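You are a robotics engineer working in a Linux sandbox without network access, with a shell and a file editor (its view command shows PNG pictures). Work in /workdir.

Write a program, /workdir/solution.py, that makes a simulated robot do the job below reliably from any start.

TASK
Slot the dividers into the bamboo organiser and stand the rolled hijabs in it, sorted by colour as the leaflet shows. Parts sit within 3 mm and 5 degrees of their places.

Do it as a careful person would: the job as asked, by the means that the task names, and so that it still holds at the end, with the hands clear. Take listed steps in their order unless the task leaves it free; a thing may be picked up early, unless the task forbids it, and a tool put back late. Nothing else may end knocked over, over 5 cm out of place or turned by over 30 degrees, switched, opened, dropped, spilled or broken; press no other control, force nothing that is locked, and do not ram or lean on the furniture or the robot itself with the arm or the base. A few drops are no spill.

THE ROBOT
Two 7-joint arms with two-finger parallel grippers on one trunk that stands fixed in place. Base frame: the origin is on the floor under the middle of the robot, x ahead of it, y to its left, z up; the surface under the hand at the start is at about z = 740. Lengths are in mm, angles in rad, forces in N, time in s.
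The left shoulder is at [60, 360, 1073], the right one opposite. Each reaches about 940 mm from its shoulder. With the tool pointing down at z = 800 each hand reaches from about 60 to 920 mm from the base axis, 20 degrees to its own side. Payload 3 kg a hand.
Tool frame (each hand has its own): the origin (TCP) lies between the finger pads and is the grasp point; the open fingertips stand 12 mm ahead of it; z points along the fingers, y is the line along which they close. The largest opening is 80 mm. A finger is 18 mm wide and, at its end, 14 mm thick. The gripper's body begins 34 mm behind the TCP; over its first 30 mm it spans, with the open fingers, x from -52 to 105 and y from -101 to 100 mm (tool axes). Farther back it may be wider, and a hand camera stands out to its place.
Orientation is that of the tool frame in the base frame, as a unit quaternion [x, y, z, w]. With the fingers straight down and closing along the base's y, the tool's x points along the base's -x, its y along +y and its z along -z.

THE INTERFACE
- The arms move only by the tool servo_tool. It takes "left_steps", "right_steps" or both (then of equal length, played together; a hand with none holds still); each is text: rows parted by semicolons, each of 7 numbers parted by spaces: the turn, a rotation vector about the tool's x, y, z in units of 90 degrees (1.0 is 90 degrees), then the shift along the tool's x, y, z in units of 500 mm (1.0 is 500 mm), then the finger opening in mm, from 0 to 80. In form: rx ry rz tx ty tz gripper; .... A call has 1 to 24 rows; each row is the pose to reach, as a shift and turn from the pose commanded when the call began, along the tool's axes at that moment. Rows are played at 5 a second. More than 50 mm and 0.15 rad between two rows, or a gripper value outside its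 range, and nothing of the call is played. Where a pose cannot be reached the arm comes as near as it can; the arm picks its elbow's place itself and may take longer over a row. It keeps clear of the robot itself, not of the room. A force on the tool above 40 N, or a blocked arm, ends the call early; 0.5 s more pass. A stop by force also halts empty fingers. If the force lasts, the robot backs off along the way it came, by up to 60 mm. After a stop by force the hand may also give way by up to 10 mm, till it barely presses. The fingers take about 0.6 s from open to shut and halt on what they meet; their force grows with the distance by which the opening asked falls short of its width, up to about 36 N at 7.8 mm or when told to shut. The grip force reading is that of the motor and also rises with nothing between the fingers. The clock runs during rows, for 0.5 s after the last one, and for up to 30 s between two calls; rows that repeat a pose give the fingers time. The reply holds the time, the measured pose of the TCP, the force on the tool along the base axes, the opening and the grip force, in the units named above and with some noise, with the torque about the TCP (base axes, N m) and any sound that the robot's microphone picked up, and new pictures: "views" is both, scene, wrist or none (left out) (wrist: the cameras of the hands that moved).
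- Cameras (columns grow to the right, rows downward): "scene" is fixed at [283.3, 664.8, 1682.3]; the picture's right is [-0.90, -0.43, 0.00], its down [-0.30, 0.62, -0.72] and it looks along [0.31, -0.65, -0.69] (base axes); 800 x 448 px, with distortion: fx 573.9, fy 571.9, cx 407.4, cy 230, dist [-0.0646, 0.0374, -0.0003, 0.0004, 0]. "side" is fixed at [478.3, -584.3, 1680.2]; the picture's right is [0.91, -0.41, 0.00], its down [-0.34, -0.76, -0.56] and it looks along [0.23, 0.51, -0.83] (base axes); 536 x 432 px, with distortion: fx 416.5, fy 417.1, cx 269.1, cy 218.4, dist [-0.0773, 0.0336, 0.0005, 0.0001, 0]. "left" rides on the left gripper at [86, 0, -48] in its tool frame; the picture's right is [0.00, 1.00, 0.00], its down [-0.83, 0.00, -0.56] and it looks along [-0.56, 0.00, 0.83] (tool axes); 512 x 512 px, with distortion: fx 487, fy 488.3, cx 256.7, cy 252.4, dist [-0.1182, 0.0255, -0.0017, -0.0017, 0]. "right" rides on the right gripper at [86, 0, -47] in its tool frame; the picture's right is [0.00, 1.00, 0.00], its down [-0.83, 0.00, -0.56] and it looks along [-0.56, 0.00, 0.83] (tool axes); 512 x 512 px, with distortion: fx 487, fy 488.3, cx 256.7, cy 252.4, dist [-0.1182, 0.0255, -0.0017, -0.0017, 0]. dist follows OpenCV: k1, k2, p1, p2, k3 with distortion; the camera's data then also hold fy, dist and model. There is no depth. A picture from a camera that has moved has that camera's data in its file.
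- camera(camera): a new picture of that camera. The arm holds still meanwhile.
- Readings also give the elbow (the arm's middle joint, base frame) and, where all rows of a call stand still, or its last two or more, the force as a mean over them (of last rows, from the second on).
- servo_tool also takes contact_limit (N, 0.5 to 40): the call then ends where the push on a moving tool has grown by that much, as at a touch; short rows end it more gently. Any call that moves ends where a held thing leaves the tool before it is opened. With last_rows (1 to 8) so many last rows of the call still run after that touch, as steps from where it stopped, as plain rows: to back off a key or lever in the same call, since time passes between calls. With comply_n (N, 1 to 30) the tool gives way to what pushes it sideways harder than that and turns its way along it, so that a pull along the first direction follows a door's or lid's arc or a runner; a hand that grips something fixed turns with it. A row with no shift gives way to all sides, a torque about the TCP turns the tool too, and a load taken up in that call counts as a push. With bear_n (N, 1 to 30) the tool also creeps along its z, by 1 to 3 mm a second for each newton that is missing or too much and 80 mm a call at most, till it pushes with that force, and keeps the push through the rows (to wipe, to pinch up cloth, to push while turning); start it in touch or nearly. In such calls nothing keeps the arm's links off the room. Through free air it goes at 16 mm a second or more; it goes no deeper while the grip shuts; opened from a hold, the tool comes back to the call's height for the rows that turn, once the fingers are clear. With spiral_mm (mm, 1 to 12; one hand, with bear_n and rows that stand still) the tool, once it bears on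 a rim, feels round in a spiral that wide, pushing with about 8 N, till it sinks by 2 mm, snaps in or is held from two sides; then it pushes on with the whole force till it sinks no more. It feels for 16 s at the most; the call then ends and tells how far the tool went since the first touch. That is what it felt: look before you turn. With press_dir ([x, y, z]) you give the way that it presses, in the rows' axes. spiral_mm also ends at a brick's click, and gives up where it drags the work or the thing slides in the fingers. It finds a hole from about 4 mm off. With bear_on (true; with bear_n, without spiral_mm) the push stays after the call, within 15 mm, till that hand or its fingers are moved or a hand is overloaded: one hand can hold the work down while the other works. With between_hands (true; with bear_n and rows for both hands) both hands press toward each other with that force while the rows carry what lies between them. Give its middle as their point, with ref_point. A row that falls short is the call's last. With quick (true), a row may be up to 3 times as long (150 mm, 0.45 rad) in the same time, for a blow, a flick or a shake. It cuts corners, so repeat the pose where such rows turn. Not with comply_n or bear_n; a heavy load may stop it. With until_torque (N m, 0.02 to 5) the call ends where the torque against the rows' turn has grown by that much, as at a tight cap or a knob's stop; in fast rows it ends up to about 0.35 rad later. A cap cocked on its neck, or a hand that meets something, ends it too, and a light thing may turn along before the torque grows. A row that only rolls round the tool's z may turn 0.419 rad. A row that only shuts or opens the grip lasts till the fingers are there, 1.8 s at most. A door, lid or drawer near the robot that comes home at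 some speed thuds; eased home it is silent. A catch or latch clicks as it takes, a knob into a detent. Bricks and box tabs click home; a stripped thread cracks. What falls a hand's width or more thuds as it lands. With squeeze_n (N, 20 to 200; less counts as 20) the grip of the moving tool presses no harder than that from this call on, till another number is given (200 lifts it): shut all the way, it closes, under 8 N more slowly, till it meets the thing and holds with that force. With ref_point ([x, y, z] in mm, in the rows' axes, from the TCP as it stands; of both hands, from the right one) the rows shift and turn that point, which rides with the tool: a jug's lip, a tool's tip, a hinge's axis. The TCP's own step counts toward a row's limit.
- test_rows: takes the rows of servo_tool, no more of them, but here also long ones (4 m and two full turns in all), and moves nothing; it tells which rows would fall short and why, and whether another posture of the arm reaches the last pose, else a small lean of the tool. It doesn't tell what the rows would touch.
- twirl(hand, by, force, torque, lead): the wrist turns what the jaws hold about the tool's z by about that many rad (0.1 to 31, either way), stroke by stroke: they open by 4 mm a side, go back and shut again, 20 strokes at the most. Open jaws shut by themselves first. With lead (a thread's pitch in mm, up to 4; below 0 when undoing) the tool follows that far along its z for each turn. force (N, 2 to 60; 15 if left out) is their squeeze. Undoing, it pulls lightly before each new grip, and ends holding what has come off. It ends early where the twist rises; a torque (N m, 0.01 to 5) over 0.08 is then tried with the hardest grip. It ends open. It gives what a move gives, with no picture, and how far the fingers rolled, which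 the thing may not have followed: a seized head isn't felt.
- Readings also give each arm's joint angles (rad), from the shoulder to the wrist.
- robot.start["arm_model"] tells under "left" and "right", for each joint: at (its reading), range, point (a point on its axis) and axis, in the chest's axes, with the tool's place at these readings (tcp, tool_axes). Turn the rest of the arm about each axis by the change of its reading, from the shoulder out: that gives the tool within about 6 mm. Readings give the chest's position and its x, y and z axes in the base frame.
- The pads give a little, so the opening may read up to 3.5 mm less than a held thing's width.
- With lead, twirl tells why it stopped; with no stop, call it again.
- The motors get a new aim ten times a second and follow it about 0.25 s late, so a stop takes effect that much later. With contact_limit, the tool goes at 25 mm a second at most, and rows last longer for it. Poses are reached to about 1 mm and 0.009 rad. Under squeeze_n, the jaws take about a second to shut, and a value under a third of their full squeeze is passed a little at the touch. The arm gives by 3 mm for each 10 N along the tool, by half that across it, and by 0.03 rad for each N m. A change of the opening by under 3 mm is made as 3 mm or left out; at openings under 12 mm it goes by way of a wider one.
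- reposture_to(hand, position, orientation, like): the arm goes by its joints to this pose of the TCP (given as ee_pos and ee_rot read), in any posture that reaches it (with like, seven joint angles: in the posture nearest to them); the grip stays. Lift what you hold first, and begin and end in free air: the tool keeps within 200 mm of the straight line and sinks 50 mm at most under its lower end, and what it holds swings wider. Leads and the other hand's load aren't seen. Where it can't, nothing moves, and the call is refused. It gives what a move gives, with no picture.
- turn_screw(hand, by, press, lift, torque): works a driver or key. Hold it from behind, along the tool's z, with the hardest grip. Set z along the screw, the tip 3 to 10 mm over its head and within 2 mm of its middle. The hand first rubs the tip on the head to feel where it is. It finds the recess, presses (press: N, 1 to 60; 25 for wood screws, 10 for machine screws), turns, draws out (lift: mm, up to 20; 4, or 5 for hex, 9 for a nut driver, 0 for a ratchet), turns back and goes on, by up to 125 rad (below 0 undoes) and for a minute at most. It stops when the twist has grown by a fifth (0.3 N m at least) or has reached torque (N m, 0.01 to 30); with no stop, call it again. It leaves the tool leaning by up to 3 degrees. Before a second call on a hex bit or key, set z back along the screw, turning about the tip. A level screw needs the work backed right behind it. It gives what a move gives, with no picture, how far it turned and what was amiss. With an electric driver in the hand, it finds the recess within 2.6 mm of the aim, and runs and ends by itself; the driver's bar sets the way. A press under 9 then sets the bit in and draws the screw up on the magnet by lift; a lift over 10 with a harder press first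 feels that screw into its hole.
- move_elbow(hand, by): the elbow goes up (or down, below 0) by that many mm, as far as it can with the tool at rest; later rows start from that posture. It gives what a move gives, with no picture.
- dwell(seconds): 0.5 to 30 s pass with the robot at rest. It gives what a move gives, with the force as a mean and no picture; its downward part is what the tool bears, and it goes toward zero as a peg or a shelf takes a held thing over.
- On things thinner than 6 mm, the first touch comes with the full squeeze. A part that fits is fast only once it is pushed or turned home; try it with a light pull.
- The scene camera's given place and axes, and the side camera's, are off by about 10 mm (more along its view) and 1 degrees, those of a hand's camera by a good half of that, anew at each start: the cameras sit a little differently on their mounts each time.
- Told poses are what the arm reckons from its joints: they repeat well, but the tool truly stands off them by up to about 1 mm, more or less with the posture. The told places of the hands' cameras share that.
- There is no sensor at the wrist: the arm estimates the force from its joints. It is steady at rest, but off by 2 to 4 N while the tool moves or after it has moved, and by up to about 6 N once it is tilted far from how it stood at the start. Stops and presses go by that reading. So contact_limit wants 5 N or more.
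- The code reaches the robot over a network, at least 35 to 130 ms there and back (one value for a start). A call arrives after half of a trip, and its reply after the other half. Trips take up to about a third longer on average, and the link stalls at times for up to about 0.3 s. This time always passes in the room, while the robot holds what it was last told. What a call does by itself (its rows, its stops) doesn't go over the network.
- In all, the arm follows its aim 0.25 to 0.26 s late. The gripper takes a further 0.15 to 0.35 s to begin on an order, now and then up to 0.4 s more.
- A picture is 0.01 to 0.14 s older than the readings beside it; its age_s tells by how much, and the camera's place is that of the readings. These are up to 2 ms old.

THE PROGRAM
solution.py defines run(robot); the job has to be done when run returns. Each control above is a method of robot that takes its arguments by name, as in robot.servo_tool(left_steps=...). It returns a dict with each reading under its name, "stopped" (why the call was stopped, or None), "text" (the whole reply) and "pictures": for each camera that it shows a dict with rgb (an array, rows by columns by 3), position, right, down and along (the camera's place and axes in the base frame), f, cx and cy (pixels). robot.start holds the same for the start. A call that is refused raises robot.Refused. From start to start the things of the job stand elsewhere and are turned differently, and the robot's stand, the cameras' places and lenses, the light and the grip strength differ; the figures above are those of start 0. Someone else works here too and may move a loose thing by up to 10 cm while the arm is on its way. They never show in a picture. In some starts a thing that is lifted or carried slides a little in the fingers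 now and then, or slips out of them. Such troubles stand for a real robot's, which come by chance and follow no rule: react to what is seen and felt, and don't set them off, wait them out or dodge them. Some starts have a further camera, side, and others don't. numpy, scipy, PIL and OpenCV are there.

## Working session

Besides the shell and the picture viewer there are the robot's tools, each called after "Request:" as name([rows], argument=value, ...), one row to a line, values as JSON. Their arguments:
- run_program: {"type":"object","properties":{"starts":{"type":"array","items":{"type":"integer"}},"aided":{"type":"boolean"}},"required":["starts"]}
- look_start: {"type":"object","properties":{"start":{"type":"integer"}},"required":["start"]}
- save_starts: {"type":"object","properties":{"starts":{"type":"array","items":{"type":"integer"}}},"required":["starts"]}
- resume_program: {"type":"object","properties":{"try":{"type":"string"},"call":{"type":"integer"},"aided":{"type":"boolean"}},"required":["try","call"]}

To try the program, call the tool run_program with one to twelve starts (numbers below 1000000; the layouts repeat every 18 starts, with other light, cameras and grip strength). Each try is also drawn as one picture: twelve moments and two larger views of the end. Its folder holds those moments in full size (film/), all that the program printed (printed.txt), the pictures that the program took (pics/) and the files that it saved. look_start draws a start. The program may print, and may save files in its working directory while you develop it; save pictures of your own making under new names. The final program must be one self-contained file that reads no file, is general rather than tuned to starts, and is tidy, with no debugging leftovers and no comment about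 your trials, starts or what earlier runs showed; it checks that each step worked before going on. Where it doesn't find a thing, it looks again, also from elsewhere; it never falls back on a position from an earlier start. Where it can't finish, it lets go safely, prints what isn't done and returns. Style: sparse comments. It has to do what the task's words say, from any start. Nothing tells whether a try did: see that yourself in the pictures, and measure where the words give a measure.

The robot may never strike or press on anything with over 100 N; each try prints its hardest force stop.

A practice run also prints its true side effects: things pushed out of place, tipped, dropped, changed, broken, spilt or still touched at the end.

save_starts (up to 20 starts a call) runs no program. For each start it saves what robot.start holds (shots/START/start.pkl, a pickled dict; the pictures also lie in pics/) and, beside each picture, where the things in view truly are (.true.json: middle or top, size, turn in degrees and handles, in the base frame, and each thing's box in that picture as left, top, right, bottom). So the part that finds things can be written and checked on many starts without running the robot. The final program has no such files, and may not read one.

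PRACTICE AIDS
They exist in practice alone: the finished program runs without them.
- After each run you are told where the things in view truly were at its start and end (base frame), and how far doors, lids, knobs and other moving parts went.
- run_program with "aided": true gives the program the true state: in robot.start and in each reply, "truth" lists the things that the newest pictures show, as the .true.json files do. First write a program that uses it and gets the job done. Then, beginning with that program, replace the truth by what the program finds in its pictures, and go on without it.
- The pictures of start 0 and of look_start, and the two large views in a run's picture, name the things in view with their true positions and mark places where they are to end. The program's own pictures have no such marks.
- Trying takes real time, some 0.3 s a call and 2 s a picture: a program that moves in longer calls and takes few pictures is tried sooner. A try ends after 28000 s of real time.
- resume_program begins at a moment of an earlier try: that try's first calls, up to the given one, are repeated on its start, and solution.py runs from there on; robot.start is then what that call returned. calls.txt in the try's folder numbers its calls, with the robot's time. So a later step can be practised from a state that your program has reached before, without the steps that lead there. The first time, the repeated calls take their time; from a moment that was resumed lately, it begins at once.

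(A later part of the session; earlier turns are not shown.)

```bash
cd /workdir; cat dev/p1_vision.py
```

```text
# ---------------------------------------------------------------- the things

class Tray(Solid):
    """x runs along the rows and the label is on the -y wall."""

    def __init__(self, pose, dividers=()):
        super().__init__(pose, TRAY_HALF)
        self.dividers = list(dividers)

    def edges(self, eye):
        hx, hy, hz = TRAY_HALF
        lines = []
        for s, inset in itertools.product((-1, 1), (0, WALL)):
            lines += [[(9 - hx, s * (hy - inset), hz), (hx - 9, s * (hy - inset), hz)],
                      [(s * (hx - inset), 9 - hy, hz), (s * (hx - inset), hy - 9, hz)]]
        for place, half in self.dividers:
            for s in (-2, 2):
                lines += [carry(place, [(x + 7, s, half[2]), (x + 57, s, half[2])])
                          for x in np.arange(-half[0] - 1, half[0] - 9, 64)]
        return along_lines(lines, 5)

    def parts(self):
        hx, hy, hz = TRAY_HALF
        boxes = [(shift(0, s * (hy - WALL / 2)), (hx, WALL / 2, hz)) for s in (-1, 1)]
        boxes += [(shift(s * (hx - WALL / 2)), (WALL / 2, hy, hz)) for s in (-1, 1)]
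        boxes += [(shift(z=FLOOR / 2 - hz), (hx, hy, FLOOR / 2))]
        return [Solid(self.pose @ place, half) for place, half in boxes + self.dividers]

    def covers(self, point, margin=0.0):
        return bool((np.abs(carry(inv(self.pose), point)[:2]) < TRAY_HALF[:2] + margin).all())


class Divider(Solid):
    """x runs along it; a long one has its notches on top, a short one below."""

    def __init__(self, pose, is_long):
        super().__init__(pose, LONG_HALF if is_long else SHORT_HALF)
        self.is_long = is_long
        self.notches = sorted(SHORT_GROOVES if is_long else LONG_GROOVES)
        self.notched_edge = 1 if is_long else -1

    def edges(self, eye):
        hx, hy, hz = self.half
        eye = carry(inv(self.pose), eye)
        near = hy if eye[1] > 0 else -hy
        lines = []
        for edge, y in itertools.product((-1, 1), (-hy, hy)):
            cuts = [-hx - 2, *(self.notches if edge == self.notched_edge else ()), hx + 2]
            if edge * eye[2] > hz or (y == near and abs(eye[1]) > 15):
                lines += [[(a + 6, y, edge * hz), (b - 6, y, edge * hz)] for a, b in zip(cuts, cuts[1:])]
        points, tangents = along_lines(lines or [[(-hx, near, 0), (hx, near, 0)]], 5)
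        if abs(eye[1]) > 25:
            lines = [[(x, near, 5 - hz), (x, near, hz - 3)] for x in (-hx, hx)]
            lines += [[(n + x, near, self.notched_edge), (n + x, near, self.notched_edge * (hz - 5))]
                      for n in self.notches for x in (-2.5, 2.5)]
            more = along_lines(lines, 3)
        else:
            ends = [-hx, hx] + [n + x for n in self.notches for x in (-4.7, 4.7) if self.is_long]
            more = along_lines([[(x, -0.9, hz), (x, 0.9, hz)] for x in ends], 0.3)
        return np.vstack([points, more[0]]), np.vstack([tangents, more[1]])


class Roll(Solid):
    def __init__(self, pose):
        super().__init__(pose, ROLL_HALF, True)
        self.shades, self.colour, self.seen_in = [], None, 0

    @property
    def top(self):
        return carry(self.pose, (0, 0, ROLL_HALF[2]))

    @property
    def stands(self):
        return self.pose[2, 2] > 0.97

    def edges(self, eye):
        """Its outline and the two edges of its band."""
        eye = carry(inv(self.pose), eye)
        facing = np.arctan2(eye[1], eye[0])
        half_seen = np.arccos(24 / max(np.hypot(*eye[:2]), 25))
        rims = [(23.3 * np.cos(a), 23.3 * np.sin(a)) for a in (facing - half_seen, facing + half_seen)]
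        parts = [along_lines([[(*rim, 6 * s), (*rim, 42 * s)] for rim in rims for s in (-1, 1)], 3)]
        for radius, z in ((22.8, -45.5), (24.3, -2.3), (24.3, 2.3), (22.8, 45.5)):
            reach = np.pi if abs(z) > 40 and eye[2] / z > 1 else 0.85 * half_seen
            a = facing + span(reach, 0.13)
            parts.append((np.c_[radius * np.cos(a), radius * np.sin(a), z + 0 * a], np.c_[-np.sin(a), np.cos(a), 0 * a]))
        return tuple(np.vstack(part) for part in zip(*parts))


# ---------------------------------------------------------------- fitting edges

def visible_edges(view, thing, others):
    points, tangents = thing.edges(view.eye)
    seen = view.sees(carry(thing.pose, points), others)
    return points[seen], tangents[seen]


def search_edges(views, thing, ranges, others=()):
    """Moves the thing to the best of a grid of small offsets; ranges: {twist index: values}."""
    offsets = np.array(list(itertools.product(*ranges.values())), np.float32)
    score = np.zeros(len(offsets))
    for view in views:
        points, tangents = visible_edges(view, thing, others)
        if len(points) < 5:
            continue
        pixels, normals = view.normals(carry(thing.pose, points), tangents @ thing.pose[:3, :3].T)
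        slopes = [((view.project(carry(thing.pose @ twist(np.eye(6)[k] * 1e-3), points)) - pixels)
                   * normals).sum(1) * 1e3 for k in ranges]
        moved = offsets @ np.array(slopes, np.float32)
        reach = min(np.ceil(np.abs(moved).max()), 120)
        strength = np.sqrt(np.minimum(view.edge_profiles(pixels, normals, reach)[1], 6))
        index = np.clip(np.rint(2 * (moved + reach)), 0, strength.shape[1] - 1).astype(np.int32)
        score += strength[np.arange(len(points)), index].sum(1)
    step = np.zeros(6)
    step[list(ranges)] = offsets[score.argmax()]
    thing.pose = thing.pose @ twist(step)


def match_edges(view, thing, others, reach):
    points, tangents = visible_edges(view, thing, others)
    if not len(points):
        return points, np.zeros((0, 2)), np.zeros((0, 2)), np.zeros(0, bool)
    return (points, *view.find_edges(carry(thing.pose, points), tangents @ thing.pose[:3, :3].T, reach))


def edge_gaps(view, pose, match, camera=None):
    points, pixels, normals, found = match
    return ((view.project(carry(pose, points), camera) - pixels) * normals).sum(1)[found]


def fit_edges(views, thing, slack, others=(), reaches=(3.5, 2.5)):
    """Refines the thing's pose; slack is its leeway per twist index (0: fixed).

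    Returns the share of its visible outline that the pictures bear out, and how much was visible."""
    slack = np.array(slack, float)
    first, x = thing.pose, np.zeros(6)
    for reach in reaches:
        matches = [match_edges(view, thing, others, reach) for view in views]

        def gaps(x):
            pose = first @ twist(x * slack)
            return np.concatenate([edge_gaps(v, pose, m) for v, m in zip(views, matches)] + [x * 0.5])

        x = least_squares(gaps, x, loss='cauchy', f_scale=0.6, diff_step=None, max_nfev=25).x
        thing.pose = first @ twist(x * slack)
    visible = sum(len(m[0]) for m in matches)
    return (np.abs(gaps(x)[:-6]) < 1.2).sum() / max(visible, 1), visible


def span(half, step):
    return np.arange(-round(half / step), round(half / step) + 1) * step


FLAT = (5, 5, 0, 0, 0, 0.05)


def calibrate(whole, partial, tray):
    """Where a hand's camera truly sits, from views of the whole tray and of parts of it.

    Also gives the least share of the rim that agrees in a view of the whole."""
    views = whole + partial
    copies = [Tray(tray.pose) for _ in views]

    def poses(x):
        return tray.pose @ twist([x[0], x[1], 0, 0, 0, x[2] / 100]), twist(x[3:] * [5, 5, 7, 0.009, 0.009, 0.009])

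    def gaps(x):
        pose, mount = poses(x)
        seen = np.concatenate([edge_gaps(v, pose, m, v.told @ mount) for v, m in zip(views, matches)])
        return np.r_[np.sign(seen) * np.sqrt(np.log1p(seen ** 2)), 1.5 * x[3:]]

    x = np.zeros(9)
    for wide, used in ((15, whole), (6, views), (3, views)):
        grid = span(wide, wide / 10)
        for view, copy in zip(used, copies):
            search_edges([view], copy, {0: grid, 1: grid, 2: grid[::2] * (view in whole),
                                        5: span(wide / 500, wide / 1500)})
            fit_edges([view], copy, (3, 3, 3, 0.004, 0.004, 0.02))
        matches = [match_edges(view, copy, (), 2.5) for view, copy in zip(used, copies)]
        x = least_squares(gaps, x).x
        pose, mount = poses(x)
        for view, copy in zip(views, copies):
            view.pose, copy.pose = view.told @ mount, pose
    tray.pose = pose
    return mount, min((np.abs(edge_gaps(v, pose, m)) < 2).sum() / max(len(m[0]), 1) for v, m in zip(whole, matches))


# ---------------------------------------------------------------- finding things

def yellowness(rgb):
    return np.log((rgb[..., 0] + rgb[..., 1]) / 2 + 8) - np.log(rgb[..., 2] + 8)


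def edge_field(views, xs, ys, blur, weight=None):
    """Edges at the rim's height, as doubled-angle vectors averaged over the views."""
    total, count = np.zeros((len(ys), len(xs), 2), np.float32), np.zeros((len(ys), len(xs)), np.float32)
    for view in views:
        flat, valid = view.flatten(shift(z=RIM), xs, ys)
        level = cv2.GaussianBlur(np.log(flat + 30), (0, 0), blur)
        gx, gy = cv2.Sobel(level, cv2.CV_32F, 1, 0), cv2.Sobel(level, cv2.CV_32F, 0, 1)
        field = np.dstack([(gx * gx - gy * gy).sum(2), (2 * gx * gy).sum(2)])
        size = np.linalg.norm(field, axis=2) + 1e-9
        gain = np.sqrt(size) / (np.sqrt(size) + 0.5) / size * valid
        total += field * (gain if weight is None else gain * weight(flat))[..., None]
        count += valid
    return total / np.maximum(count, 1.5 if len(views) > 1 else 1)[..., None]


def scan_lines(field, xs, ys, yaws, lines):
    """Best score and heading at each grid point for a pattern of (axis, along, across, half length, weight)."""
    res = xs[1] - xs[0]
    h, w = field.shape[:2]
    size = int(np.hypot(h, w))
    best, best_yaw = np.full((h, w), -1, np.float32), np.zeros((h, w), np.float32)
    for yaw in yaws:
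        M = cv2.getRotationMatrix2D((w / 2, h / 2), float(yaw), 1)
        M[:, 2] += (size - w) / 2, (size - h) / 2
        double = np.radians(2 * yaw)
        turned = cv2.warpAffine(field @ np.float32([-np.cos(double), -np.sin(double)]), M, (size, size))
        score, sums = np.zeros_like(turned), {}
        for axis, along, across, half, weight in lines:
            if (axis, half) not in sums:
                n = 2 * int(half / res) + 1
                sums[axis, half] = cv2.blur(turned, (1, n) if axis else (n, 1)) * (-1 if axis else 1)
            move = (along, across) if axis else (across, along)
            score += weight * np.roll(sums[axis, half], [-int(round(v / res)) for v in move], (0, 1))
        score = cv2.warpAffine(score, M, (w, h), flags=cv2.INTER_LINEAR | cv2.WARP_INVERSE_MAP)
        best_yaw[score > best] = yaw
        best = np.maximum(best, score)
    return best, best_yaw


def find_tray(views):
    xs, ys = np.arange(200, 1000, 3.0), np.arange(-500, 500, 3.0)

    def wood(flat):
        return np.clip(3 * (cv2.dilate(yellowness(flat), np.ones((3, 3))) - 0.3), 0.1, 1)

    hx, hy = TRAY_HALF[:2] - WALL / 2
    lines = [(0, 0, s * hy, hx, 0.25) for s in (-1, 1)] + [(1, 0, s * hx, hy, 0.25) for s in (-1, 1)]
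    field = cv2.GaussianBlur(edge_field(views, xs, ys, 0.5, wood), (0, 0), 1)
    score, yaw = scan_lines(field, xs, ys, np.arange(0, 180, 1.5), lines)
    i, j = np.unravel_index(score.argmax(), score.shape)
    return Tray(shift(xs[j], ys[i], TABLE + TRAY_HALF[2]) @ turn('z', yaw[i, j])), score[i, j]


def label_evidence(views, tray, others):
    """For the -y and the +y wall: how unlike bamboo the label's place is; None where unseen."""
    evidence = []
    for half_turn in (0, 180):
        wall = tray.pose @ turn('z', half_turn) @ shift(0, -TRAY_HALF[1] - 1, 3)
        patches = [carry(wall, [(x, 0, z) for x in xs for z in (-6, -3, 0, 3, 6)])
                   for xs in (range(-30, 31, 4), [*range(-90, -50, 4), *range(50, 90, 4)])]
        values = []
        for view in views:
            facing = unit(view.eye - wall[:3, 3]) @ -wall[:3, 1]
            seen = [p[view.sees(p, others)] for p in patches]
            if facing > 0.15 and min(map(len, seen)) > 25:
                label, beside = (np.median(yellowness(view.sample(view.project(p)))) for p in seen)
                values.append(beside - label)
        evidence.append(np.median(values) if values else None)
    return evidence


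def find_racked(views, is_long, taken, others):
    """Dividers of one kind that stand across the table, clear of the taken places."""
    xs, ys = np.arange(560, 1000, 1.0), np.arange(-480, 480, 1.0)
    half = (LONG_HALF if is_long else SHORT_HALF)[0]
    lines = [(0, 0, s * 2, half - 2, 0.5) for s in (-1, 1)] + [(0, 0, s * 6, half - 2, -0.15) for s in (-1, 1)]
    lines += [(0, e * (half + 8), s * 2, 6, -0.05) for s in (-1, 1) for e in (-1, 1)]
    field = edge_field(views, xs, ys, 0.6)
    grid = np.stack([*np.meshgrid(xs, ys), np.full(field.shape[:2], RIM - 5)], -1)
    for solid in taken:
        field[solid.distance(grid) < 12] = 0
    score, yaw = scan_lines(field, xs, ys, np.arange(55, 126, 1.0), lines)
    candidates, found = [], []
    for _ in range(8):
        i, j = np.unravel_index(score.argmax(), score.shape)
        candidates.append(Divider(shift(xs[j], ys[i], RIM - LONG_HALF[2]) @ turn('z', yaw[i, j]), is_long))
        score[(np.abs(carry(inv(candidates[-1].pose), grid)[..., :2]) < (half, 14)).all(-1)] = -1
    for divider in sorted(candidates, key=lambda d: d.at[0]):
        search_edges(views, divider, {0: span(12, 0.5), 1: span(1.5, 0.5)}, others + found)
        share, visible = fit_edges(views, divider, FLAT, others + found)
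        ends = carry(divider.pose, [(x, 0, LONG_HALF[2]) for x in (-half, half)])
        whole = np.any([view.inside(view.project(ends)) for view in views], 0).all()
        divider.dbg = share, visible, whole
        if share > 0.75 and visible > 80 and whole and all(d.distance(divider.at) > 20 for d in found):
            found.append(divider)
    DBG[:] = candidates
    return found


DBG = []


def spiral_match(flat, res):
    """How well each pixel of a flattened picture does as the middle of a roll's spiral."""
    grey = np.log(flat.max(2) + 6)
    ripple = cv2.GaussianBlur(grey, (0, 0), 0.5 / res) - cv2.GaussianBlur(grey, (0, 0), 2.0 / res)
    typical = np.sqrt(cv2.GaussianBlur(ripple ** 2, (0, 0), 3.0 / res))
    ripple /= typical + 0.004
    x, y = np.meshgrid(span(20, res), span(20, res))
    radius = np.hypot(x, y)
    disc = (radius < 19.5) & (radius > 2)
    phase = 2 * np.pi * radius / SPIRAL_PITCH - np.arctan2(y, x)
    parts = [cv2.filter2D(ripple, -1, (disc * wave(phase) / disc.sum()).astype(np.float32))
             for wave in (np.cos, np.sin)]
    return np.hypot(*parts) * np.sqrt(2)


def shade(rgb):
    level = np.log(np.asarray(rgb, float) + 8)
    mean = level.mean(-1, keepdims=True)
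    return np.concatenate([level - mean, mean / 4], -1)


def find_tops(view, z):
    """The spirals of standing rolls at about this height: (position, shade)."""
    corners = view.on_level([(0, 0), (511, 0), (0, 511), (511, 511)], z)[:, :2]
    low, high = np.clip([corners.min(0), corners.max(0)], view.eye[:2] - 450, view.eye[:2] + 450)
    res = 0.5 if view.eye[2] - z < 160 else 1.0
    xs, ys = (np.arange(a - 20, b + 20, res) for a, b in zip(low, high))
    flat, valid = view.flatten(shift(z=z), xs, ys)
    n = int(15 / res)
    whole = cv2.erode(valid.astype(np.uint8), np.ones((2 * n + 1, 2 * n + 1)), borderValue=0)
    match = spiral_match(flat, res)
    tops = []
    for i, j in np.argwhere((match == cv2.dilate(match, np.ones((3 * n, 3 * n)))) & (match * whole > 0.45)):
        near = match[i - 1:i + 2, j - 1:j + 2]
        di, dj = (0.5 * (a - c) / min(a - 2 * b + c, -1e-6) for a, b, c in (near[:, 1], near[1]))
        patch = flat[i - n:i + n + 1, j - n:j + n + 1].reshape(-1, 3)
        tops.append((np.array([xs[j] + dj * res, ys[i] + di * res, z]), shade(patch.mean(0))))
    return tops


def find_leaflet(views):
    """The leaflet's leaning face as a slab, from its print seen in several views."""
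    sift = cv2.SIFT_create(1500)
    features = [sift.detectAndCompute(v.rgb.mean(2).astype(np.uint8), None) for v in views]
    points = []
    for (a, (keys_a, desc_a)), (b, (keys_b, desc_b)) in itertools.combinations(zip(views, features), 2):
        if min(len(keys_a), len(keys_b)) < 2:
            continue
        for m, n in cv2.BFMatcher().knnMatch(desc_a, desc_b, 2):
            if m.distance < 0.75 * n.distance:
                rays = np.c_[a.rays(keys_a[m.queryIdx].pt)[0], -b.rays(keys_b[m.trainIdx].pt)[0]]
                depth = np.linalg.lstsq(rays, b.eye - a.eye, rcond=None)[0]
                if np.linalg.norm(rays @ depth - b.eye + a.eye) < 2 and -rays[:, 0] @ rays[:, 1] < 0.99:
                    points.append(a.eye + depth[0] * rays[:, 0])
    points = np.array(points).reshape(-1, 3)
    points = points[(points[:, 2] > TABLE + 10) & (np.abs(points[:, 0] - 950) < 250)]
    if len(points) < 20:
        return None
    design = np.c_[np.ones(len(points)), points[:, 1], points[:, 2] - TABLE]
    best, random = np.zeros(len(points), bool), np.random.default_rng(0)
    for _ in range(400):
        three = random.choice(len(points), 3, replace=False)
        plane = np.linalg.lstsq(design[three], points[three, 0], rcond=None)[0]
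        near = np.abs(design @ plane - points[:, 0]) < 2.5
        if abs(plane[1]) < 0.6 and 0.1 < plane[2] < 1.2 and near.sum() > best.sum():
            best = near
    if best.sum() < 20:
        return None
    foot, sideways, back = np.linalg.lstsq(design[best], points[best, 0], rcond=None)[0]
    pose = (shift(foot, 0, TABLE) @ turn('z', -np.degrees(np.arctan(sideways)))
            @ turn('y', np.degrees(np.arctan(back / np.hypot(1, sideways)))) @ shift(50))
    return Solid(pose, (50, 1000, 400))
```

```bash
cd /workdir; cat dev/p2_arm.py
```

```text
# ---------------------------------------------------------------- the arms

FLIP = np.diag([-1.0, 1.0, -1.0, 1.0])


def tool(at, yaw=0.0, pitch=0.0, lean=0.0):
    """Fingers down; pitch tips them away from the camera, lean towards one finger."""
    return shift(*at) @ turn('z', yaw) @ turn('x', lean) @ turn('y', -pitch) @ FLIP


def hand_points(opening):
    """Points over the hand's lower surface, in the tool frame."""
    def patch(xs, ys, zs):
        return np.array(list(itertools.product(xs, ys, zs)), float)

    across = np.linspace(-1, 1, 5)
    inner = opening / 2
    fingers = np.vstack([patch(9.5 * across, [inner, inner + 7, inner + 14], [12, 4, -4]),
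                         patch(11 * across[::2], [inner + 20], [-12]),
                         patch(11 * across[::2], [inner + 26], [-21])])
    body = np.vstack([patch(18 * across, np.linspace(-92, 92, 19), [-33]),
                      patch(21 * across, [-102, 102], [-43, -62]),
                      patch([-24, 24], np.linspace(-100, 100, 11), [-62]),
                      patch([-52, -40, -29], [-22, 0, 22], [-39]),
                      patch([-52], [-22, 0, 22], [-60, -82]),
                      patch([92], [-13, 0, 13], [-41]), patch([73], [-13, 13], [-54]),
                      patch([112], [-13, 13], [-64])])
    return np.vstack([fingers, fingers * [1, -1, 1]]), body


def finger_solids(pose, opening):
    return [Solid(pose @ shift(0, s * (opening / 2 + out), z), half)
            for s in (-1, 1) for out, z, half in ((8, 3, (10, 8, 10)), (14, -20, (13, 13, 15)))]


def hand_solids(pose, opening):
    return finger_solids(pose, opening) + [
        Solid(pose @ shift(z=-66), (26, 102, 33)), Solid(pose @ shift(-35, 0, -70), (18, 23, 32)),
        Solid(pose @ shift(72, 0, -72), (42, 18, 32)), Solid(pose @ shift(z=-190), (58, 58, 92), True)]


class Trouble(Exception):
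    """A step didn't work out; it may be tried again."""


class Dropped(Trouble):
    def __init__(self, thing):
        super().__init__('it slipped out of the fingers')
        self.thing = thing


class Arm:
    def __init__(self, robot, name):
        self.robot, self.name = robot, name
        self.side = 1 if name == 'left' else -1
        self.base, self.mount = np.eye(4), np.eye(4)
        self.held = self.in_hand = self.held_width = None
        model = robot.start['arm_model'][name]
        chest = shift(*robot.start['chest position'])
        chest[:3, :3] = np.array(robot.start['chest axes']).T
        joints = carry(chest, model['point'])
        self.shoulder = joints[0]
        self.span = np.linalg.norm(joints[3] - joints[0]) + np.linalg.norm(joints[5] - joints[3])
        self.read(robot.start)
        wrist = carry(inv(self.pose), joints[5])
        self.wrist_back, self.wrist_out = -wrist[2], np.hypot(wrist[0], wrist[1])
        self.aim = self.pose
        self.grip = min(self.opening, 80.0)
        picture = robot.start['pictures'].get(name) or robot.camera(camera=name)['pictures'][name]
        exact = self.pose.copy()
        exact[:3, :3] = Rotation.from_matrix(chest[:3, :3] @ np.array(model['tool_axes']).T).as_matrix()
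        self.camera = inv(exact) @ View(picture).told

    def read(self, reply):
        self.reply = reply
        self.pose = self.base @ shift(*reply[self.name + '_ee_pos'])
        self.pose[:3, :3] = Rotation.from_quat(reply[self.name + '_ee_rot']).as_matrix()
        self.opening = reply[self.name + '_gripper_width']
        self.force = np.array(reply[self.name + '_ft_force'])

    def roll(self, pose):
        """The wrist's last joint at this pose, in degrees."""
        out = pose[:3, 3] - self.wrist_back * pose[:3, 2] - self.shoulder
        bearing = np.degrees(np.arctan2(out @ pose[:3, 1], -out @ pose[:3, 0]))
        return wrap(45 - self.side * bearing) - 45

    def spare_reach(self, pose):
        """By how many mm the arm could stretch further; below 0 the pose is out of reach."""
        out = pose[:3, 3] - self.wrist_back * pose[:3, 2] - self.shoulder
        axial = out @ pose[:3, 2]
        stretch = np.hypot(axial, np.sqrt(max(out @ out - axial ** 2, 0)) - self.wrist_out)
        if not -195 < self.roll(pose) < 108:
            return -100.0
        return min(self.span - stretch, stretch - 250)

    def between(self, a, b, step):
        """Poses from a to b; the hand turns the way round that the wrist allows."""
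        def yaw(pose):
            level = pose[:3, :3] @ FLIP[:3, :3]
            return np.degrees(np.arctan2(level[1, 0] - level[0, 1], level[0, 0] + level[1, 1]))

        swing = wrap(yaw(b) - yaw(a))
        swing += 360 * round((self.side * (self.roll(b) - self.roll(a)) - swing) / 360)
        rest = Rotation.from_matrix(a[:3, :3].T @ turn('z', -swing)[:3, :3] @ b[:3, :3]).as_rotvec()
        angle = np.hypot(np.radians(swing), np.linalg.norm(rest))
        n = int(max(1, np.ceil(np.linalg.norm(b[:3, 3] - a[:3, 3]) / step), np.ceil(angle / 0.125)))
        poses = []
        for k in np.arange(1, n + 1) / n:
            pose = turn('z', k * swing) @ a @ twist([0, 0, 0, *(k * rest)])
            pose[:3, 3] = a[:3, 3] + k * (b[:3, 3] - a[:3, 3])
            poses.append(pose)
        return poses

    def rows(self, poses):
        steps = [untwist(inv(self.aim) @ pose) for pose in poses]
        return ';'.join(' '.join('%.6f' % v for v in (*(s[3:] / (np.pi / 2)), *(s[:3] / 500), self.grip))
                        for s in steps)

    def move(self, *stops, grip=None, step=45.0, rest=0, **options):
        """Goes through the given poses; False where the arm was stopped or fell short."""
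        if grip is not None:
            self.grip = float(np.clip(grip, 0, 80))
        poses = [self.aim]
        for stop in stops:
            poses += self.between(poses[-1], stop, step)
        poses = poses[1:] + [poses[-1]] * (rest if stops else max(rest, 1))
        while poses:
            batch, poses = poses[:22], poses[22:]
            self.read(self.robot.servo_tool(**{self.name + '_steps': self.rows(batch)}, **options))
            miss = apart(self.pose, batch[-1])
            stopped = self.reply['stopped'] or ''
            arrived = not stopped and 'short by' not in self.reply['text'] and miss[0] < 8 and miss[1] < 4
            self.aim = batch[-1] if arrived else self.pose
            if self.held and ('left the tool' in stopped or self.opening < self.held_width - 2.5):
                self.held.pose = self.pose @ self.in_hand
                lost, self.held = self.held, None
                raise Dropped(lost)
            if not arrived:
                return False
        return True

    def take(self, thing):
        self.held, self.in_hand, self.held_width = thing, inv(self.pose) @ thing.pose, self.opening

    def release(self, opening):
        self.held.pose = self.pose @ self.in_hand
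        self.held = None
        self.move(grip=opening)

    def look(self):
        view = View(self.robot.camera(camera=self.name)['pictures'][self.name])
        view.pose = self.base @ view.told @ self.mount
        view.tool = self.base @ view.told @ inv(self.camera)
        view.blockers = finger_solids(view.tool, self.opening)
        if self.held:
            self.held.pose = view.tool @ self.in_hand
        return view

    def viewpoint(self, target, distance, yaw=0.0, pitch=-15.0):
        """A pose within reach, as like the wished one as may be, whose camera looks at the target."""
        for dyaw, dpitch in sorted(itertools.product(range(-90, 91, 15), range(-10, 46, 5)),
                                   key=lambda d: abs(d[0]) / 4 + abs(d[1])):
            pose = tool((0, 0, 0), yaw + dyaw, pitch + dpitch)
            camera = pose @ self.camera
            pose[:3, 3] = target - distance * camera[:3, 2] - camera[:3, 3]
            if self.spare_reach(pose) > 15 and pose[2, 3] > TRAVEL - 20:
                return pose
        return None
```

```bash
cd /workdir; cat dev/p3_scene.py dev/p4_job.py
```

```text
# ---------------------------------------------------------------- what is known of the table

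class Scene:
    def __init__(self):
        self.tray = self.leaflet = None
        self.rolls, self.spare = [], []
        self.pictures = 0

    def roll(self, colour):
        return next((roll for roll in self.rolls if roll.colour == colour), None)

    def solids(self, but=()):
        things = [*self.tray.parts(), *self.rolls, *self.spare, *([self.leaflet] if self.leaflet else [])]
        return [thing for thing in things if not any(thing is other for other in but)]

    def room(self, pose, opening, but=()):
        """The least gap between the hand at this pose and anything else."""
        points = carry(pose, np.vstack(hand_points(opening)))
        near = [s for s in self.solids(but) if s.distance(pose[:3, 3]) < 140]
        return min([points[:, 2].min() - TABLE] + [s.distance(points).min() for s in near])

    def note_rolls(self, view, held=None):
        self.pictures += 1
        for top, colour in find_tops(view, RIM + 31):
            z = TABLE + 2 * ROLL_HALF[2] + WALL * self.tray.covers(top)
            top = view.eye + (top - view.eye) * (view.eye[2] - z) / (view.eye[2] - top[2])
            roll = next((r for r in self.rolls if np.linalg.norm(r.top - top) < 22
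                         and np.linalg.norm(np.median(r.shades, 0) - colour) < 0.25), None)
            if roll is None:
                roll = Roll(np.eye(4))
                self.rolls.append(roll)
            roll.pose, roll.seen_in = shift(*top) @ shift(z=-ROLL_HALF[2]), self.pictures
            roll.shades.append(colour)

        def missed(roll):
            sight = view.eye - roll.top
            corners = roll.top + 21 * np.array([(1, 1, 0), (1, -1, 0), (-1, 1, 0), (-1, -1, 0)])
            return (roll.seen_in < self.pictures and roll is not held and np.linalg.norm(sight) < 400
                    and unit(sight)[2] > 0.7 and view.sees(corners).all())

        self.rolls = [roll for roll in self.rolls if not missed(roll)]
        self.name_rolls()

    def name_rolls(self):
        if self.rolls:
            shades = np.array([np.median(roll.shades, 0) for roll in self.rolls])
            cost = ((shades[:, None] - shade(list(COLOURS.values()))) ** 2).sum(2)
            cost += np.array([[0.03 * np.tanh((self.pictures - roll.seen_in) / 5)] for roll in self.rolls])
            names = dict(zip(*linear_sum_assignment(cost)))
            for i, roll in enumerate(self.rolls):
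                roll.colour = list(COLOURS)[names[i]] if i in names else None

    def track_tray(self, view):
        """Updates the tray's place; False if the picture doesn't show it near where it was."""
        before, others = self.tray.pose, self.solids()[4 + len(self.tray.dividers):]
        search_edges([view], self.tray, {0: span(4, 1), 1: span(4, 1), 5: span(0.02, 0.01)}, others)
        share, visible = fit_edges([view], self.tray, FLAT, others)
        print('   tray', round(share, 2), visible, untwist(inv(before) @ self.tray.pose)[[0, 1, 5]] * [1, 1, 57.3])
        if share > 0.6 and visible > 60:
            return True
        self.tray.pose = before
        return False


# ---------------------------------------------------------------- the job

class Trouble(Exception):
    pass


class Job:
    def __init__(self, robot):
        self.arms = [Arm(robot, 'left'), Arm(robot, 'right')]
        self.scene = Scene()

    # moving about

    def travel(self, arm, pose, grip=None):
        stops = [pose]
        if np.linalg.norm(pose[:2, 3] - arm.aim[:2, 3]) > 12 or apart(arm.aim, pose)[1] > 8:
            stops = [at_height(p, TRAVEL) for p in (arm.aim, pose) if p[2, 3] < TRAVEL - 25] + stops
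        return arm.move(*stops, grip=grip, rest=1)

    def park(self, arm):
        place = tool((380, arm.side * 430, 1080))
        if apart(arm.aim, place)[0] > 10:
            self.travel(arm, place)

    def go(self, arm, pose, grip=None):
        for other in self.arms:
            if other is not arm:
                self.park(other)
        return self.travel(arm, pose, grip)

    def view(self, arm, target, distance, yaw=0.0, pitch=-15.0):
        pose = arm.viewpoint(np.array(target, float), distance, yaw, pitch)
        if pose is not None:
            self.go(arm, pose, None if arm.held else 80)
        return arm.look()

    def cost(self, arm, pose, opening, but=()):
        """How awkward it is for the arm to come down to this pose; inf where it can't."""
        reach = min(arm.spare_reach(pose), arm.spare_reach(at_height(pose, TRAVEL)))
        if reach < 4:
            return np.inf
        room = self.scene.room(pose, opening, but)
        return np.inf if room < 3 else 20 / reach + 15 / room + abs(arm.roll(pose) + 20) / 150

    # finding everything

    def calibrate(self, arm):
        s = arm.side
        for x, y in ((600, 30 * s), (600, -120 * s), (500, 120 * s), (700, 0), (600, 30 * s)):
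            first = self.view(arm, (x, y, RIM), 440, 0, -12)
            tray, score = find_tray([first])
            if score < 0.25:
                continue
            middle = (*tray.at[:2], RIM)
            views = [self.view(arm, middle, 340, s * yaw, pitch)
                     for yaw, pitch in ((55, -15), (0, 8), (-60, -20), (-125, -5))]
            mount, share = calibrate(views, [first], tray)
            print('   cal', score, share)
            if share > 0.8:
                arm.mount = mount
                return tray, [first] + views
        raise Trouble("the organiser wasn't found")

    def survey(self):
        scene, views = self.scene, []
        for arm in self.arms:
            scene.tray, seen = self.calibrate(arm)
            x, y = scene.tray.at[:2]
            seen += [self.view(arm, (x + 215, y + arm.side * 130, RIM), 330, 0, 0),
                     self.view(arm, (x + 110, y + arm.side * 260, RIM + 28), 370, 0, -20),
                     self.view(arm, (x - 130, y + arm.side * 250, RIM + 28), 370, 0, -25)]
            for view in seen:
                scene.note_rolls(view)
            views += seen
        scene.leaflet = find_leaflet(views[5:7] + views[13:15] + [views[0], views[8]])
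        front, back = (e or 0.0 for e in label_evidence(views, scene.tray, scene.rolls))
        if back > front:
            scene.tray.pose = scene.tray.pose @ turn('z', 180)
        print('   survey', front, back, [r.colour for r in scene.rolls])
        self.rack_views = [views[5], views[13]]

    # dividers

    def plan_divider(self, divider, groove, but=()):
        """The best (cost, arm, hold, lean, place) for taking this divider to its groove."""
        offsets = (0, 16, -16, 32, -32, 48, -48, 80, -80) if divider.is_long else (0, 16, -16, 48, -48, 62, -62)
        best = (np.inf, None, None, None, None)
        for arm, yaw, pitch, offset in itertools.product(self.arms, (0, 180), (0, 8, -8), offsets):
            hold = tool((offset, 0, 28), yaw, pitch)
            base = abs(offset) / 25 + abs(pitch) / 5 + (divider.is_long and offset == 0)
            if base > best[0]:
                continue
            places = [groove @ turn('z', flip) for flip in (0, 180)]
            costs = [self.cost(arm, self.scene.tray.pose @ place @ hold, 18, but) for place in places]
            for lean in (0, 3, -3, 6, -6, 9, -9, 12, -12):
                total = base + min(costs) + abs(lean) / 2.5
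                if total < best[0]:
                    total += max(self.cost(arm, pose, 18, [divider, *but]) for pose in leaned(divider, hold, lean))
                if total < best[0]:
                    best = (total, arm, hold, lean, places[int(np.argmin(costs))])
        return best

    def next_divider(self, is_long, count):
        scene = self.scene
        found = find_dividers(self.rack_views, is_long, count, scene.tray, scene.rolls)
        guess = found[0]
        arm = self.arms[int(guess.at[1] < 0)]
        view = self.view(arm, (*guess.at[:2], RIM), 330, 0, 5)
        found = find_dividers([view, self.view(self.arms[int(guess.at[1] > 0)], (*guess.at[:2], RIM), 330, 0, 0)] if abs(guess.at[1]) < 30 else [view], is_long, count, scene.tray, scene.rolls)
        print('   found', [(round(d.score, 2), round(d.share, 2), d.at.round()) for d in found[:count + 1]])
        scene.spare = [d for d in found if d.share > 0.75][:count]
        if not scene.spare:
            raise Trouble("no divider found")
        return min(scene.spare, key=lambda d: d.at[0]), view

    def slot(self, is_long, groove, count):
        scene = self.scene
        divider, first = self.next_divider(is_long, count)
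        cost, arm, hold, lean, place = self.plan_divider(divider, groove)
        while arm is None:
            near = [r for r in scene.rolls if divider.distance(r.top) < 140]
            roll = min(near, key=lambda r: (self.plan_divider(divider, groove, [r])[0], divider.distance(r.top)))
            self.stand(roll.colour, inv(scene.tray.pose) @ self.free_spot(roll))
            cost, arm, hold, lean, place = self.plan_divider(divider, groove)
        print('plan', round(cost, 1), arm.name, hold[0, 3], lean, divider.at)
        scene.track_tray(self.view(arm, (*scene.tray.at[:2], RIM), 330, 0, -15))
        face = self.view(arm, divider.at, 280, 0, 5)
        search_edges([face], divider, {0: span(6, 0.5), 1: span(6, 0.5), 5: span(0.02, 0.005)}, scene.rolls)
        print('   face', fit_edges([face], divider, FLAT, scene.rolls))
        self.go(arm, raised(leaned(divider, hold, lean)[0], 70), 80)
        view = arm.look()
        before = divider.pose
        search_edges([view], divider, {1: span(5, 0.5), 5: span(0.02, 0.005)}, scene.rolls)
        print('   hover', fit_edges([view], divider, (0, 5, 0, 0, 0, 0.05), scene.rolls), untwist(inv(before) @ divider.pose)[[0, 1, 5]] * [1, 1, 57.3])
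        straddle, grasp = leaned(divider, hold, lean)
        arm.move(grip=18)
        arm.move(raised(straddle, 22))
        if not arm.move(straddle, step=3, contact_limit=8):
            raise Trouble('blocked')
        arm.move(grasp, grip=0, step=2, rest=5)
        print('   grip', arm.opening)
        arm.held, arm.in_hand = divider, inv(hold)
        scene.spare.remove(divider)
        arm.look()
        arm.move(grasp @ inv(hold) @ shift(z=20) @ hold, step=10)
        if arm.opening > 1: arm.move(at_height(arm.aim, 905))
        if arm.opening > 1: arm.move(at_height(scene.tray.pose @ place @ hold, 905), rest=1)
        if arm.opening < 1:
            return self.dropped(arm)
        before = scene.tray.pose
        scene.track_tray(arm.look())
        scene.tray.pose = before
        seat = scene.tray.pose @ place @ hold
        arm.move(raised(seat, 63), rest=1)
        if arm.opening < 1:
            return self.dropped(arm)
        ok = arm.move(raised(seat, 48), step=2, contact_limit=8) and arm.move(raised(seat, 1), step=4, contact_limit=10)
        print('   in', ok, arm.force, (inv(seat) @ arm.pose)[:3, 3])
        if not ok:
            raise Trouble('not in')
        arm.move(grip=18)
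        arm.held = None
        scene.tray.dividers.append((place, divider.half))
        arm.move(raised(arm.aim, 60))
        scene.track_tray(self.view(arm, (*scene.tray.at[:2], RIM), 330, 0, 0))

    def dropped(self, arm):
        at = arm.pose[:3, 3].copy()
        arm.held = None
        for yaw in (0, -60, 60):
            self.view(arm, (*at[:2], 770), 380, yaw, -10)
        raise Trouble('dropped at %s' % at)

    # rolls

    def plan_roll(self, roll, place):
        best = (np.inf, None, None, None)
        for arm, pitch in itertools.product(self.arms, (0, 6, 12, 18)):
            hold = tool((0, 0, ROLL_HALF[2] - 17), 0, pitch)
            if pitch / 4 > best[0]:
                continue
            picks = [(self.cost(arm, roll.pose @ turn('z', yaw) @ hold, 66, [roll]), yaw) for yaw in range(0, 360, 15)]
            puts = [(self.cost(arm, place @ turn('z', yaw) @ hold, 60, [roll]), yaw) for yaw in range(45, 360, 90)]
            total = min(picks)[0] + min(puts)[0] + pitch / 4 - arm.side * roll.at[1] / 300
            if total < best[0]:
                best = (total, arm, hold, (min(picks)[1], min(puts)[1]))
        return best

    def free_spot(self, roll):
        scene = self.scene
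        spots = np.array([(x, y, TABLE + ROLL_HALF[2]) for x in range(350, 700, 10) for y in range(-350, 351, 10)])
        gaps = np.min([solid.distance(spots) for solid in scene.solids() + [scene.tray]], 0)
        spots = spots[gaps > min(62, gaps.max() - 1)]
        return shift(*min(spots, key=lambda p: np.linalg.norm(p - roll.at) / 4 + np.linalg.norm(p - scene.tray.at)))

    def stand(self, colour, cell):
        scene = self.scene
        roll = scene.roll(colour)
        cost, arm, hold, yaws = self.plan_roll(roll, scene.tray.pose @ cell)
        if arm is None:
            raise Trouble('no way to hold')
        print('plan', colour, round(cost, 1), arm.name, yaws, roll.at)
        self.go(arm, raised(roll.pose @ turn('z', yaws[0]) @ hold, 75), 66)
        before = roll.at
        scene.note_rolls(arm.look())
        roll = scene.roll(colour)
        if roll is None or roll.seen_in < scene.pictures or np.linalg.norm(roll.at - before) > 8:
            print('   MOVED')
            scene.note_rolls(self.view(arm, before + (0, 0, 46), 370, 0, -25))
            if scene.roll(colour) is None:
                raise Trouble('roll gone')
            return self.stand(colour, cell)
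        print('   hover', roll.at - before)
        grasp = roll.pose @ turn('z', yaws[0]) @ hold
        arm.move(raised(grasp, 36))
        if not arm.move(grasp, step=5, contact_limit=8):
            raise Trouble('blocked')
        arm.move(grip=0)
        print('   grip', arm.opening)
        arm.held, arm.in_hand = roll, inv(hold)
        roll.pose = raised(roll.pose, 1000)
        arm.look()
        cell = cell @ turn('z', yaws[1])
        arm.move(at_height(arm.aim, 925))
        if arm.opening > 30: arm.move(at_height(scene.tray.pose @ cell @ hold, 925), rest=1)
        if arm.opening < 30:
            return self.dropped(arm)
        scene.track_tray(arm.look())
        seat = scene.tray.pose @ cell @ hold
        arm.move(raised(seat, 66))
        ok = arm.move(raised(seat, 1), step=4, contact_limit=10)
        print('   in', ok, arm.force, (inv(seat) @ arm.pose)[:3, 3], arm.opening)
        if arm.opening < 30:
            return self.dropped(arm)
        arm.move(grip=60)
        arm.held = None
        roll.pose = shift(*(scene.tray.pose @ cell)[:3, 3])
        arm.move(raised(arm.aim, 60))
        view = self.view(arm, (*scene.tray.at[:2], RIM), 330, 0, -25)
        scene.note_rolls(view)
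        scene.track_tray(view)
        if scene.roll(colour): print('   placed', carry(inv(scene.tray.pose), scene.roll(colour).at) - cell[:3, 3])

    def do(self):
        self.survey()
        for k, y in enumerate(LONG_GROOVES):
            self.slot(True, shift(0, y, 3), 2 - k)
        for k, x in enumerate(SHORT_GROOVES):
            self.slot(False, shift(x, 0, 3) @ turn('z', 90), 3 - k)
        for row, y in zip(PLAN, (64, 0, -64)):
            for colour, x in zip(row, (-96, -32, 32, 96)):
                self.stand(colour, shift(x, y, 20))
        for arm in self.arms:
            self.park(arm)


def leaned(divider, hold, lean):
    """The hand astride the standing divider, and once the grip has tipped it on its foot."""
    foot = shift(z=-divider.half[2])
    grasp = divider.pose @ foot @ turn('x', lean) @ inv(foot) @ hold
    straddle = grasp.copy()
    straddle[:3, 3] = (divider.pose @ hold)[:3, 3]
    return straddle, grasp


def run(robot):
    try:
        Job(robot).do()
    except Trouble as trouble:
        print('Not done:', trouble)
```

```bash
cd /workdir; cat dev/dbg.py dev/off.py; cat dev/mont.py; cat dev/t11.py
```

```text
import pickle, traceback, sys
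np.set_printoptions(precision=1, suppress=True, linewidth=200)
_LOG = []; _CALLS = []
_look, _run, _move = Arm.look, run, Arm.move
class _Spy:
    def __init__(self, robot): self._r = robot; self.last = None; self.n = 0
    def __getattr__(self, k):
        v = getattr(self._r, k)
        if k in ('start', 'Refused'): return v
        def f(**a):
            self.n += 1; self.last = r = v(**a)
            for arm in (_JOB[0].arms if hasattr(_JOB[0], 'arms') else ()):
                if arm.held is not None and arm.name + '_ee_pos' in r:
                    _CALLS.append((self.n, r['time'], arm.name, type(arm.held).__name__, arm.in_hand, r[arm.name + '_ee_pos'], r[arm.name + '_ee_rot'], r[arm.name + '_gripper_width'], r['stopped'], r.get('truth'), [l for l in r['text'].split('\n') if 'sound' in l or 'hear' in l]))
            return r
        return f
def _dlook(self):
    v = _look(self)
    d = dict(v.__dict__); d['rgb'] = cv2.imencode('.png', v.rgb.astype('u1'))[1]
    d['blockers'] = [(b.pose, b.half, b.is_round) for b in v.blockers]
    d['held'] = None if self.held is None else (type(self.held).__name__, self.held.half, self.in_hand)
    d['truth'] = self.robot.last.get('truth'); d['call'] = self.robot.n; d['opening'] = self.opening
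    d['mount'] = self.mount; d['camera'] = self.camera
    sc = _JOB[0].scene
    d['tray'] = None if sc.tray is None else (sc.tray.pose, list(sc.tray.dividers))
    d['rolls'] = [(r.pose, r.colour) for r in sc.rolls]
    print('  #%d look %s call %d %s' % (len(_LOG), self.name, self.robot.n, sys._getframe(1).f_code.co_name))
    _LOG.append((self.name, sys._getframe(1).f_code.co_name, d))
    return v
def _dmove(self, *a, **k):
    ok = _move(self, *a, **k)
    if not ok: print('  !! call', self.robot.n, self.name, sys._getframe(1).f_code.co_name, 'stopped:', self.reply['stopped'], self.pose[:3, 3], self.force, self.opening, '' if self.reply['stopped'] else self.reply['text'][-250:])
    return ok
Arm.look, Arm.move = _dlook, _dmove
_JOB = []
_init = Job.__init__
def _dinit(self, robot): _JOB.append(self); _init(self, robot)
Job.__init__ = _dinit
def run(robot):
    out = sys.stdout; sys.stdout = open('dbg.txt', 'w')
    try: _run(_Spy(robot))
    except Exception: traceback.print_exc(file=sys.stdout)
    finally: pickle.dump(_LOG, open('log.pkl', 'wb'))
    pickle.dump(_CALLS, open('calls.pkl', 'wb'))
    sys.stdout.close(); sys.stdout = out
    print(''.join([l for l in open('dbg.txt') if 'Not done' in l or 'Error' in l or 'NOTE' in l][-4:])[:400], end='')
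    print('END', _JOB[0].arms[0].reply['time'], _JOB[0].arms[1].reply['time'])
for f in ('p0_geom','p1_vision','p2_arm','p3_scene','p4_job'): exec(compile(open(f'/workdir/dev/{f}.py').read(),f,'exec'))
import pickle,sys,glob,time,json,types; sys.path.insert(0,'/workdir/dev'); from mont import mont
np.set_printoptions(precision=2,suppress=True,linewidth=200)
def mk(d):
    v=View.__new__(View); v.__dict__.update(d)
    if v.rgb.ndim<3: v.rgb=cv2.imdecode(v.rgb,1)
    v.rgb=v.rgb.astype('f4'); v.blockers=[b if isinstance(b,Solid) else Solid(*b) for b in v.blockers]
    if 'mount' in d: v.pose=v.told@v.mount
    return v
def load(run):
    L,t=pickle.load(open(run+'/log.pkl','rb')); return [(a,b,mk(c)) for a,b,c in L],t
def views(run):
    run=glob.glob('/workdir/runs/'+run+'*')[0]; out=[]
    for a,b,c in pickle.load(open(run+'/log.pkl','rb')):
        v=mk(c); v.arm=a; v.tag=b; out.append(v)
    return out
def show(vs,cols=4,sc=.75): mont([getattr(v,'rgb',v).astype('u1') for v in vs],cols,sc=sc)
def draw(v,thing,others=(),im=None,col=(255,0,0),sc=1):
    im=cv2.resize(v.rgb.astype('u1'),None,fx=sc,fy=sc,interpolation=cv2.INTER_CUBIC) if im is None else im
    p,_=visible_edges(v,thing,others)
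    for q in v.project(carry(thing.pose,p)): cv2.circle(im,tuple(np.rint(((q+.5)*sc-.5)*16).astype(int)),12,col,-1,cv2.LINE_AA,4)
    return im
RUNS=['runs/005_start14']+sorted(glob.glob('runs/006_*'))
def layout(k):
    things=[]
    for f in glob.glob(f'/workdir/shots/{k}/**/*.true.json',recursive=True):
        j=json.load(open(f)); j=j if isinstance(j,list) else j.get('things',j)
        for t in j:
            if not any(t['name']==u['name'] and t['centre']==u['centre'] for u in things): things.append(t)
    return things
def fake(k):
    r=types.SimpleNamespace(start=pickle.load(open(f'/workdir/shots/{k}/start.pkl','rb'))); job=Job(r); T=layout(k); sc=job.scene
    P=lambda t:shift(*t['centre'])@turn('z',t['yaw'])
    sc.tray=Tray(P([t for t in T if t['name']=='bamboo organiser'][0]))
    sc.rolls=[Roll(shift(*t['centre'])) for t in T if t['name']=='rolled hijab']
    sc.spare=sorted([Divider(P(t),'long' in t['name']) for t in T if 'divider' in t['name']],key=lambda d:(not d.is_long,d.at[0]))
    foot=845 if max(d.at[0] for d in sc.spare)<835 else 896
    sc.leaflet=Solid(shift(foot,0,740)@turn('y',30)@shift(50),(50,1000,400))
    return job
import sys,pickle,cv2,numpy as np
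def mont(ims,cols,out='/workdir/pics/a.png',sc=1):
    ims=[cv2.resize(i,None,fx=sc,fy=sc,interpolation=cv2.INTER_CUBIC if sc>1 else cv2.INTER_AREA) for i in ims]
    h=max(i.shape[0] for i in ims); w=max(i.shape[1] for i in ims)
    ims=[np.pad(i,((0,h-i.shape[0]),(0,w-i.shape[1]),(0,0))) for i in ims]
    while len(ims)%cols: ims.append(np.zeros_like(ims[0]))
    cv2.imwrite(out,np.vstack([np.hstack(ims[k:k+cols]) for k in range(0,len(ims),cols)])[...,::-1])
exec(open('dev/off.py').read())
for run in sorted(glob.glob('runs/009*')):
    V=[mk(c) for a,b,c in pickle.load(open(run+'/log.pkl','rb'))]
    tray=Tray(V[16].tray[0]); rolls=[Roll(p) for p,c in V[16].rolls]
    T=[t for t in V[13].truth+V[5].truth if 'divider' in t['name']]
    taken=[tray]
    for is_long,v in ((True,V[5]),(False,V[13])):
        F=find_racked([v],is_long,taken,rolls+tray.parts()); taken+=F; s=''
        for d in sorted(DBG,key=lambda d:-d.dbg[0])[:5]:
            t=min(T,key=lambda t:np.linalg.norm(d.at-t['centre']))
            s+=' | %s%.2f %d %d e%.0f'%('*' if d in F else ' ',*d.dbg,np.linalg.norm(d.at-t['centre']))
        print(run[9:],s)
V=[v for v in views('008_start2') if v.held and v.held[0]=='Roll' and v.opening>40 and v.tool[2,3]<950]
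ims=[]
for k,v in enumerate(V):
    v.blockers=v.blockers[:4]
    r=Roll(v.tool@v.held[2]); p0=r.pose
    if k in (1,15,17,21): ims.append(draw(v,r))
    search_edges([v],r,{0:span(3,.5),1:span(1,.5),2:span(3,1)})
    print(k,fit_edges([v],r,(2,1,2,.01,.05,0),reaches=(8,5)),untwist(inv(p0)@r.pose)*[1,1,1,57,57,57])
show(ims,4,.75)
```

```bash
cd /workdir; ls runs/009_start0 runs/009_start0/film | head -40; cat runs/009_start0/dbg.txt | head -70; cat dev/t10.py; cat dev/t8.py
```

```text
runs/009_start0:
calls.pkl
calls.txt
dbg.txt
film
film.png
log.pkl
pics
printed.txt
solution.py

runs/009_start0/film:
00_0s.png
01_5s.png
02_16s.png
03_22s.png
04_29s.png
05_34s.png
06_49s.png
07_57s.png
08_64s.png
09_69s.png
10_84s.png
11_87s.png
  #0 look left call 3 view
  #1 look left call 5 view
  #2 look left call 7 view
  #3 look left call 9 view
  #4 look left call 11 view
   cal 0.5847602 1.0
  #5 look left call 13 view
  #6 look left call 15 view
  #7 look left call 17 view
  #8 look right call 20 view
  #9 look right call 22 view
  #10 look right call 24 view
  #11 look right call 26 view
  #12 look right call 28 view
   cal 0.52725816 0.9941176470588236
  #13 look right call 30 view
  #14 look right call 32 view
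  #15 look right call 34 view
   survey 0.0 0.4449296 ['teal', 'yellow', 'black', 'purple', 'green', 'brown', 'red', 'tan', 'orange', 'pink', 'blue', 'white']
  #16 look left call 37 view
   found [(np.float32(0.71), np.float64(0.97), array([821.,  52., 775.])), (np.float32(0.58), np.float64(0.93), array([856.,  50., 775.])), (np.float32(0.34), np.float64(0.62), array([825., 180., 775.]))]
plan 9.4 left 16.0 -9 [820.9  51.9 775. ]
  #17 look left call 39 view
   tray 1.0 348 [1.7 1.7 0. ]
  #18 look left call 41 view
   face (np.float64(0.9387755102040817), 147)
  #19 look left call 43 slot
   hover (np.float64(0.62), 100) [-0.   0.4 -0.1]
   grip 3.3
  #20 look left call 48 slot
  !! call 49 left slot stopped: stopped in row 3 (left hand): the held thing left the tool; the commanded pose is now the measured one [809.   69.2 821.5] [1.3 0.4 1. ] 0.0 
  #21 look left call 51 view
  #22 look left call 53 view
  #23 look left call 55 view
Not done: dropped at [809.   69.2 821.5]
exec(open('dev/off.py').read())
for run in sorted(glob.glob('runs/'+sys.argv[1]+'*')):
  C=pickle.load(open(run+'/calls.pkl','rb')); s=''
  for (n,tm,arm,kind,ih,pos,rot,op,stopped,truth,snd) in C:
    if kind!='Divider' or not 862<pos[2]<872 or op<1: continue
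    T=shift(*pos); T[:3,:3]=Rotation.from_quat(rot).as_matrix(); exp=T@ih
    t=min([t for t in truth if 'divider' in t['name']],key=lambda t:np.linalg.norm(exp[:3,3]-t['centre']))
    tt=[t for t in truth if 'organ' in t['name']][0]; TT=shift(*tt['centre'])@turn('z',tt['yaw'])@shift(0,1,0)
    p=carry(inv(TT),t['centre'])
    g=np.array([0,32*np.sign(p[1]),0]) if 'long' in t['name'] else np.array([64*round(p[0]/64),0,0])
    e=((p-g)*[1,1,0])@TT[:3,:3].T@T[:3,:3]
    s+=' | %s %.1f %.1f t%d'%(arm[0],e[0],e[1],t['tilt'])
  print(run[9:],s)
exec(open('dev/off.py').read())
for run in sorted(glob.glob('runs/'+sys.argv[1]+'*')):
  C=pickle.load(open(run+'/calls.pkl','rb')); print(run[5:],len(C)); last=None; carry_n=0; prev_n=-9
  for n,tm,arm,kind,ih,pos,rot,op,stopped,truth,snd in C:
    if n-prev_n>3: last=None; carry_n+=1; t0=tm
    prev_n=n
    T=shift(*pos); T[:3,:3]=Rotation.from_quat(rot).as_matrix(); exp=T@ih
    c=[t for t in truth if ('divider' in t['name'])==(kind=='Divider') and 'organ' not in t['name']]
    t=min(c,key=lambda t:np.linalg.norm(exp[:3,3]-t['centre']))
    e=(np.array(t['centre'])-exp[:3,3])@T[:3,:3]
    if (last is None and np.abs(e).max()>4) or (last is not None and np.abs(e-last).max()>2.2) or snd or stopped:
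        print('  #%d'%carry_n,n,'t%.1f'%(tm-t0),arm[0],kind[0],'z%d'%pos[2],'err',e.round(),'tilt',t['tilt'],t['foot_top_z'],'open',op,(stopped or '')[8:60],snd)
    last=e
```

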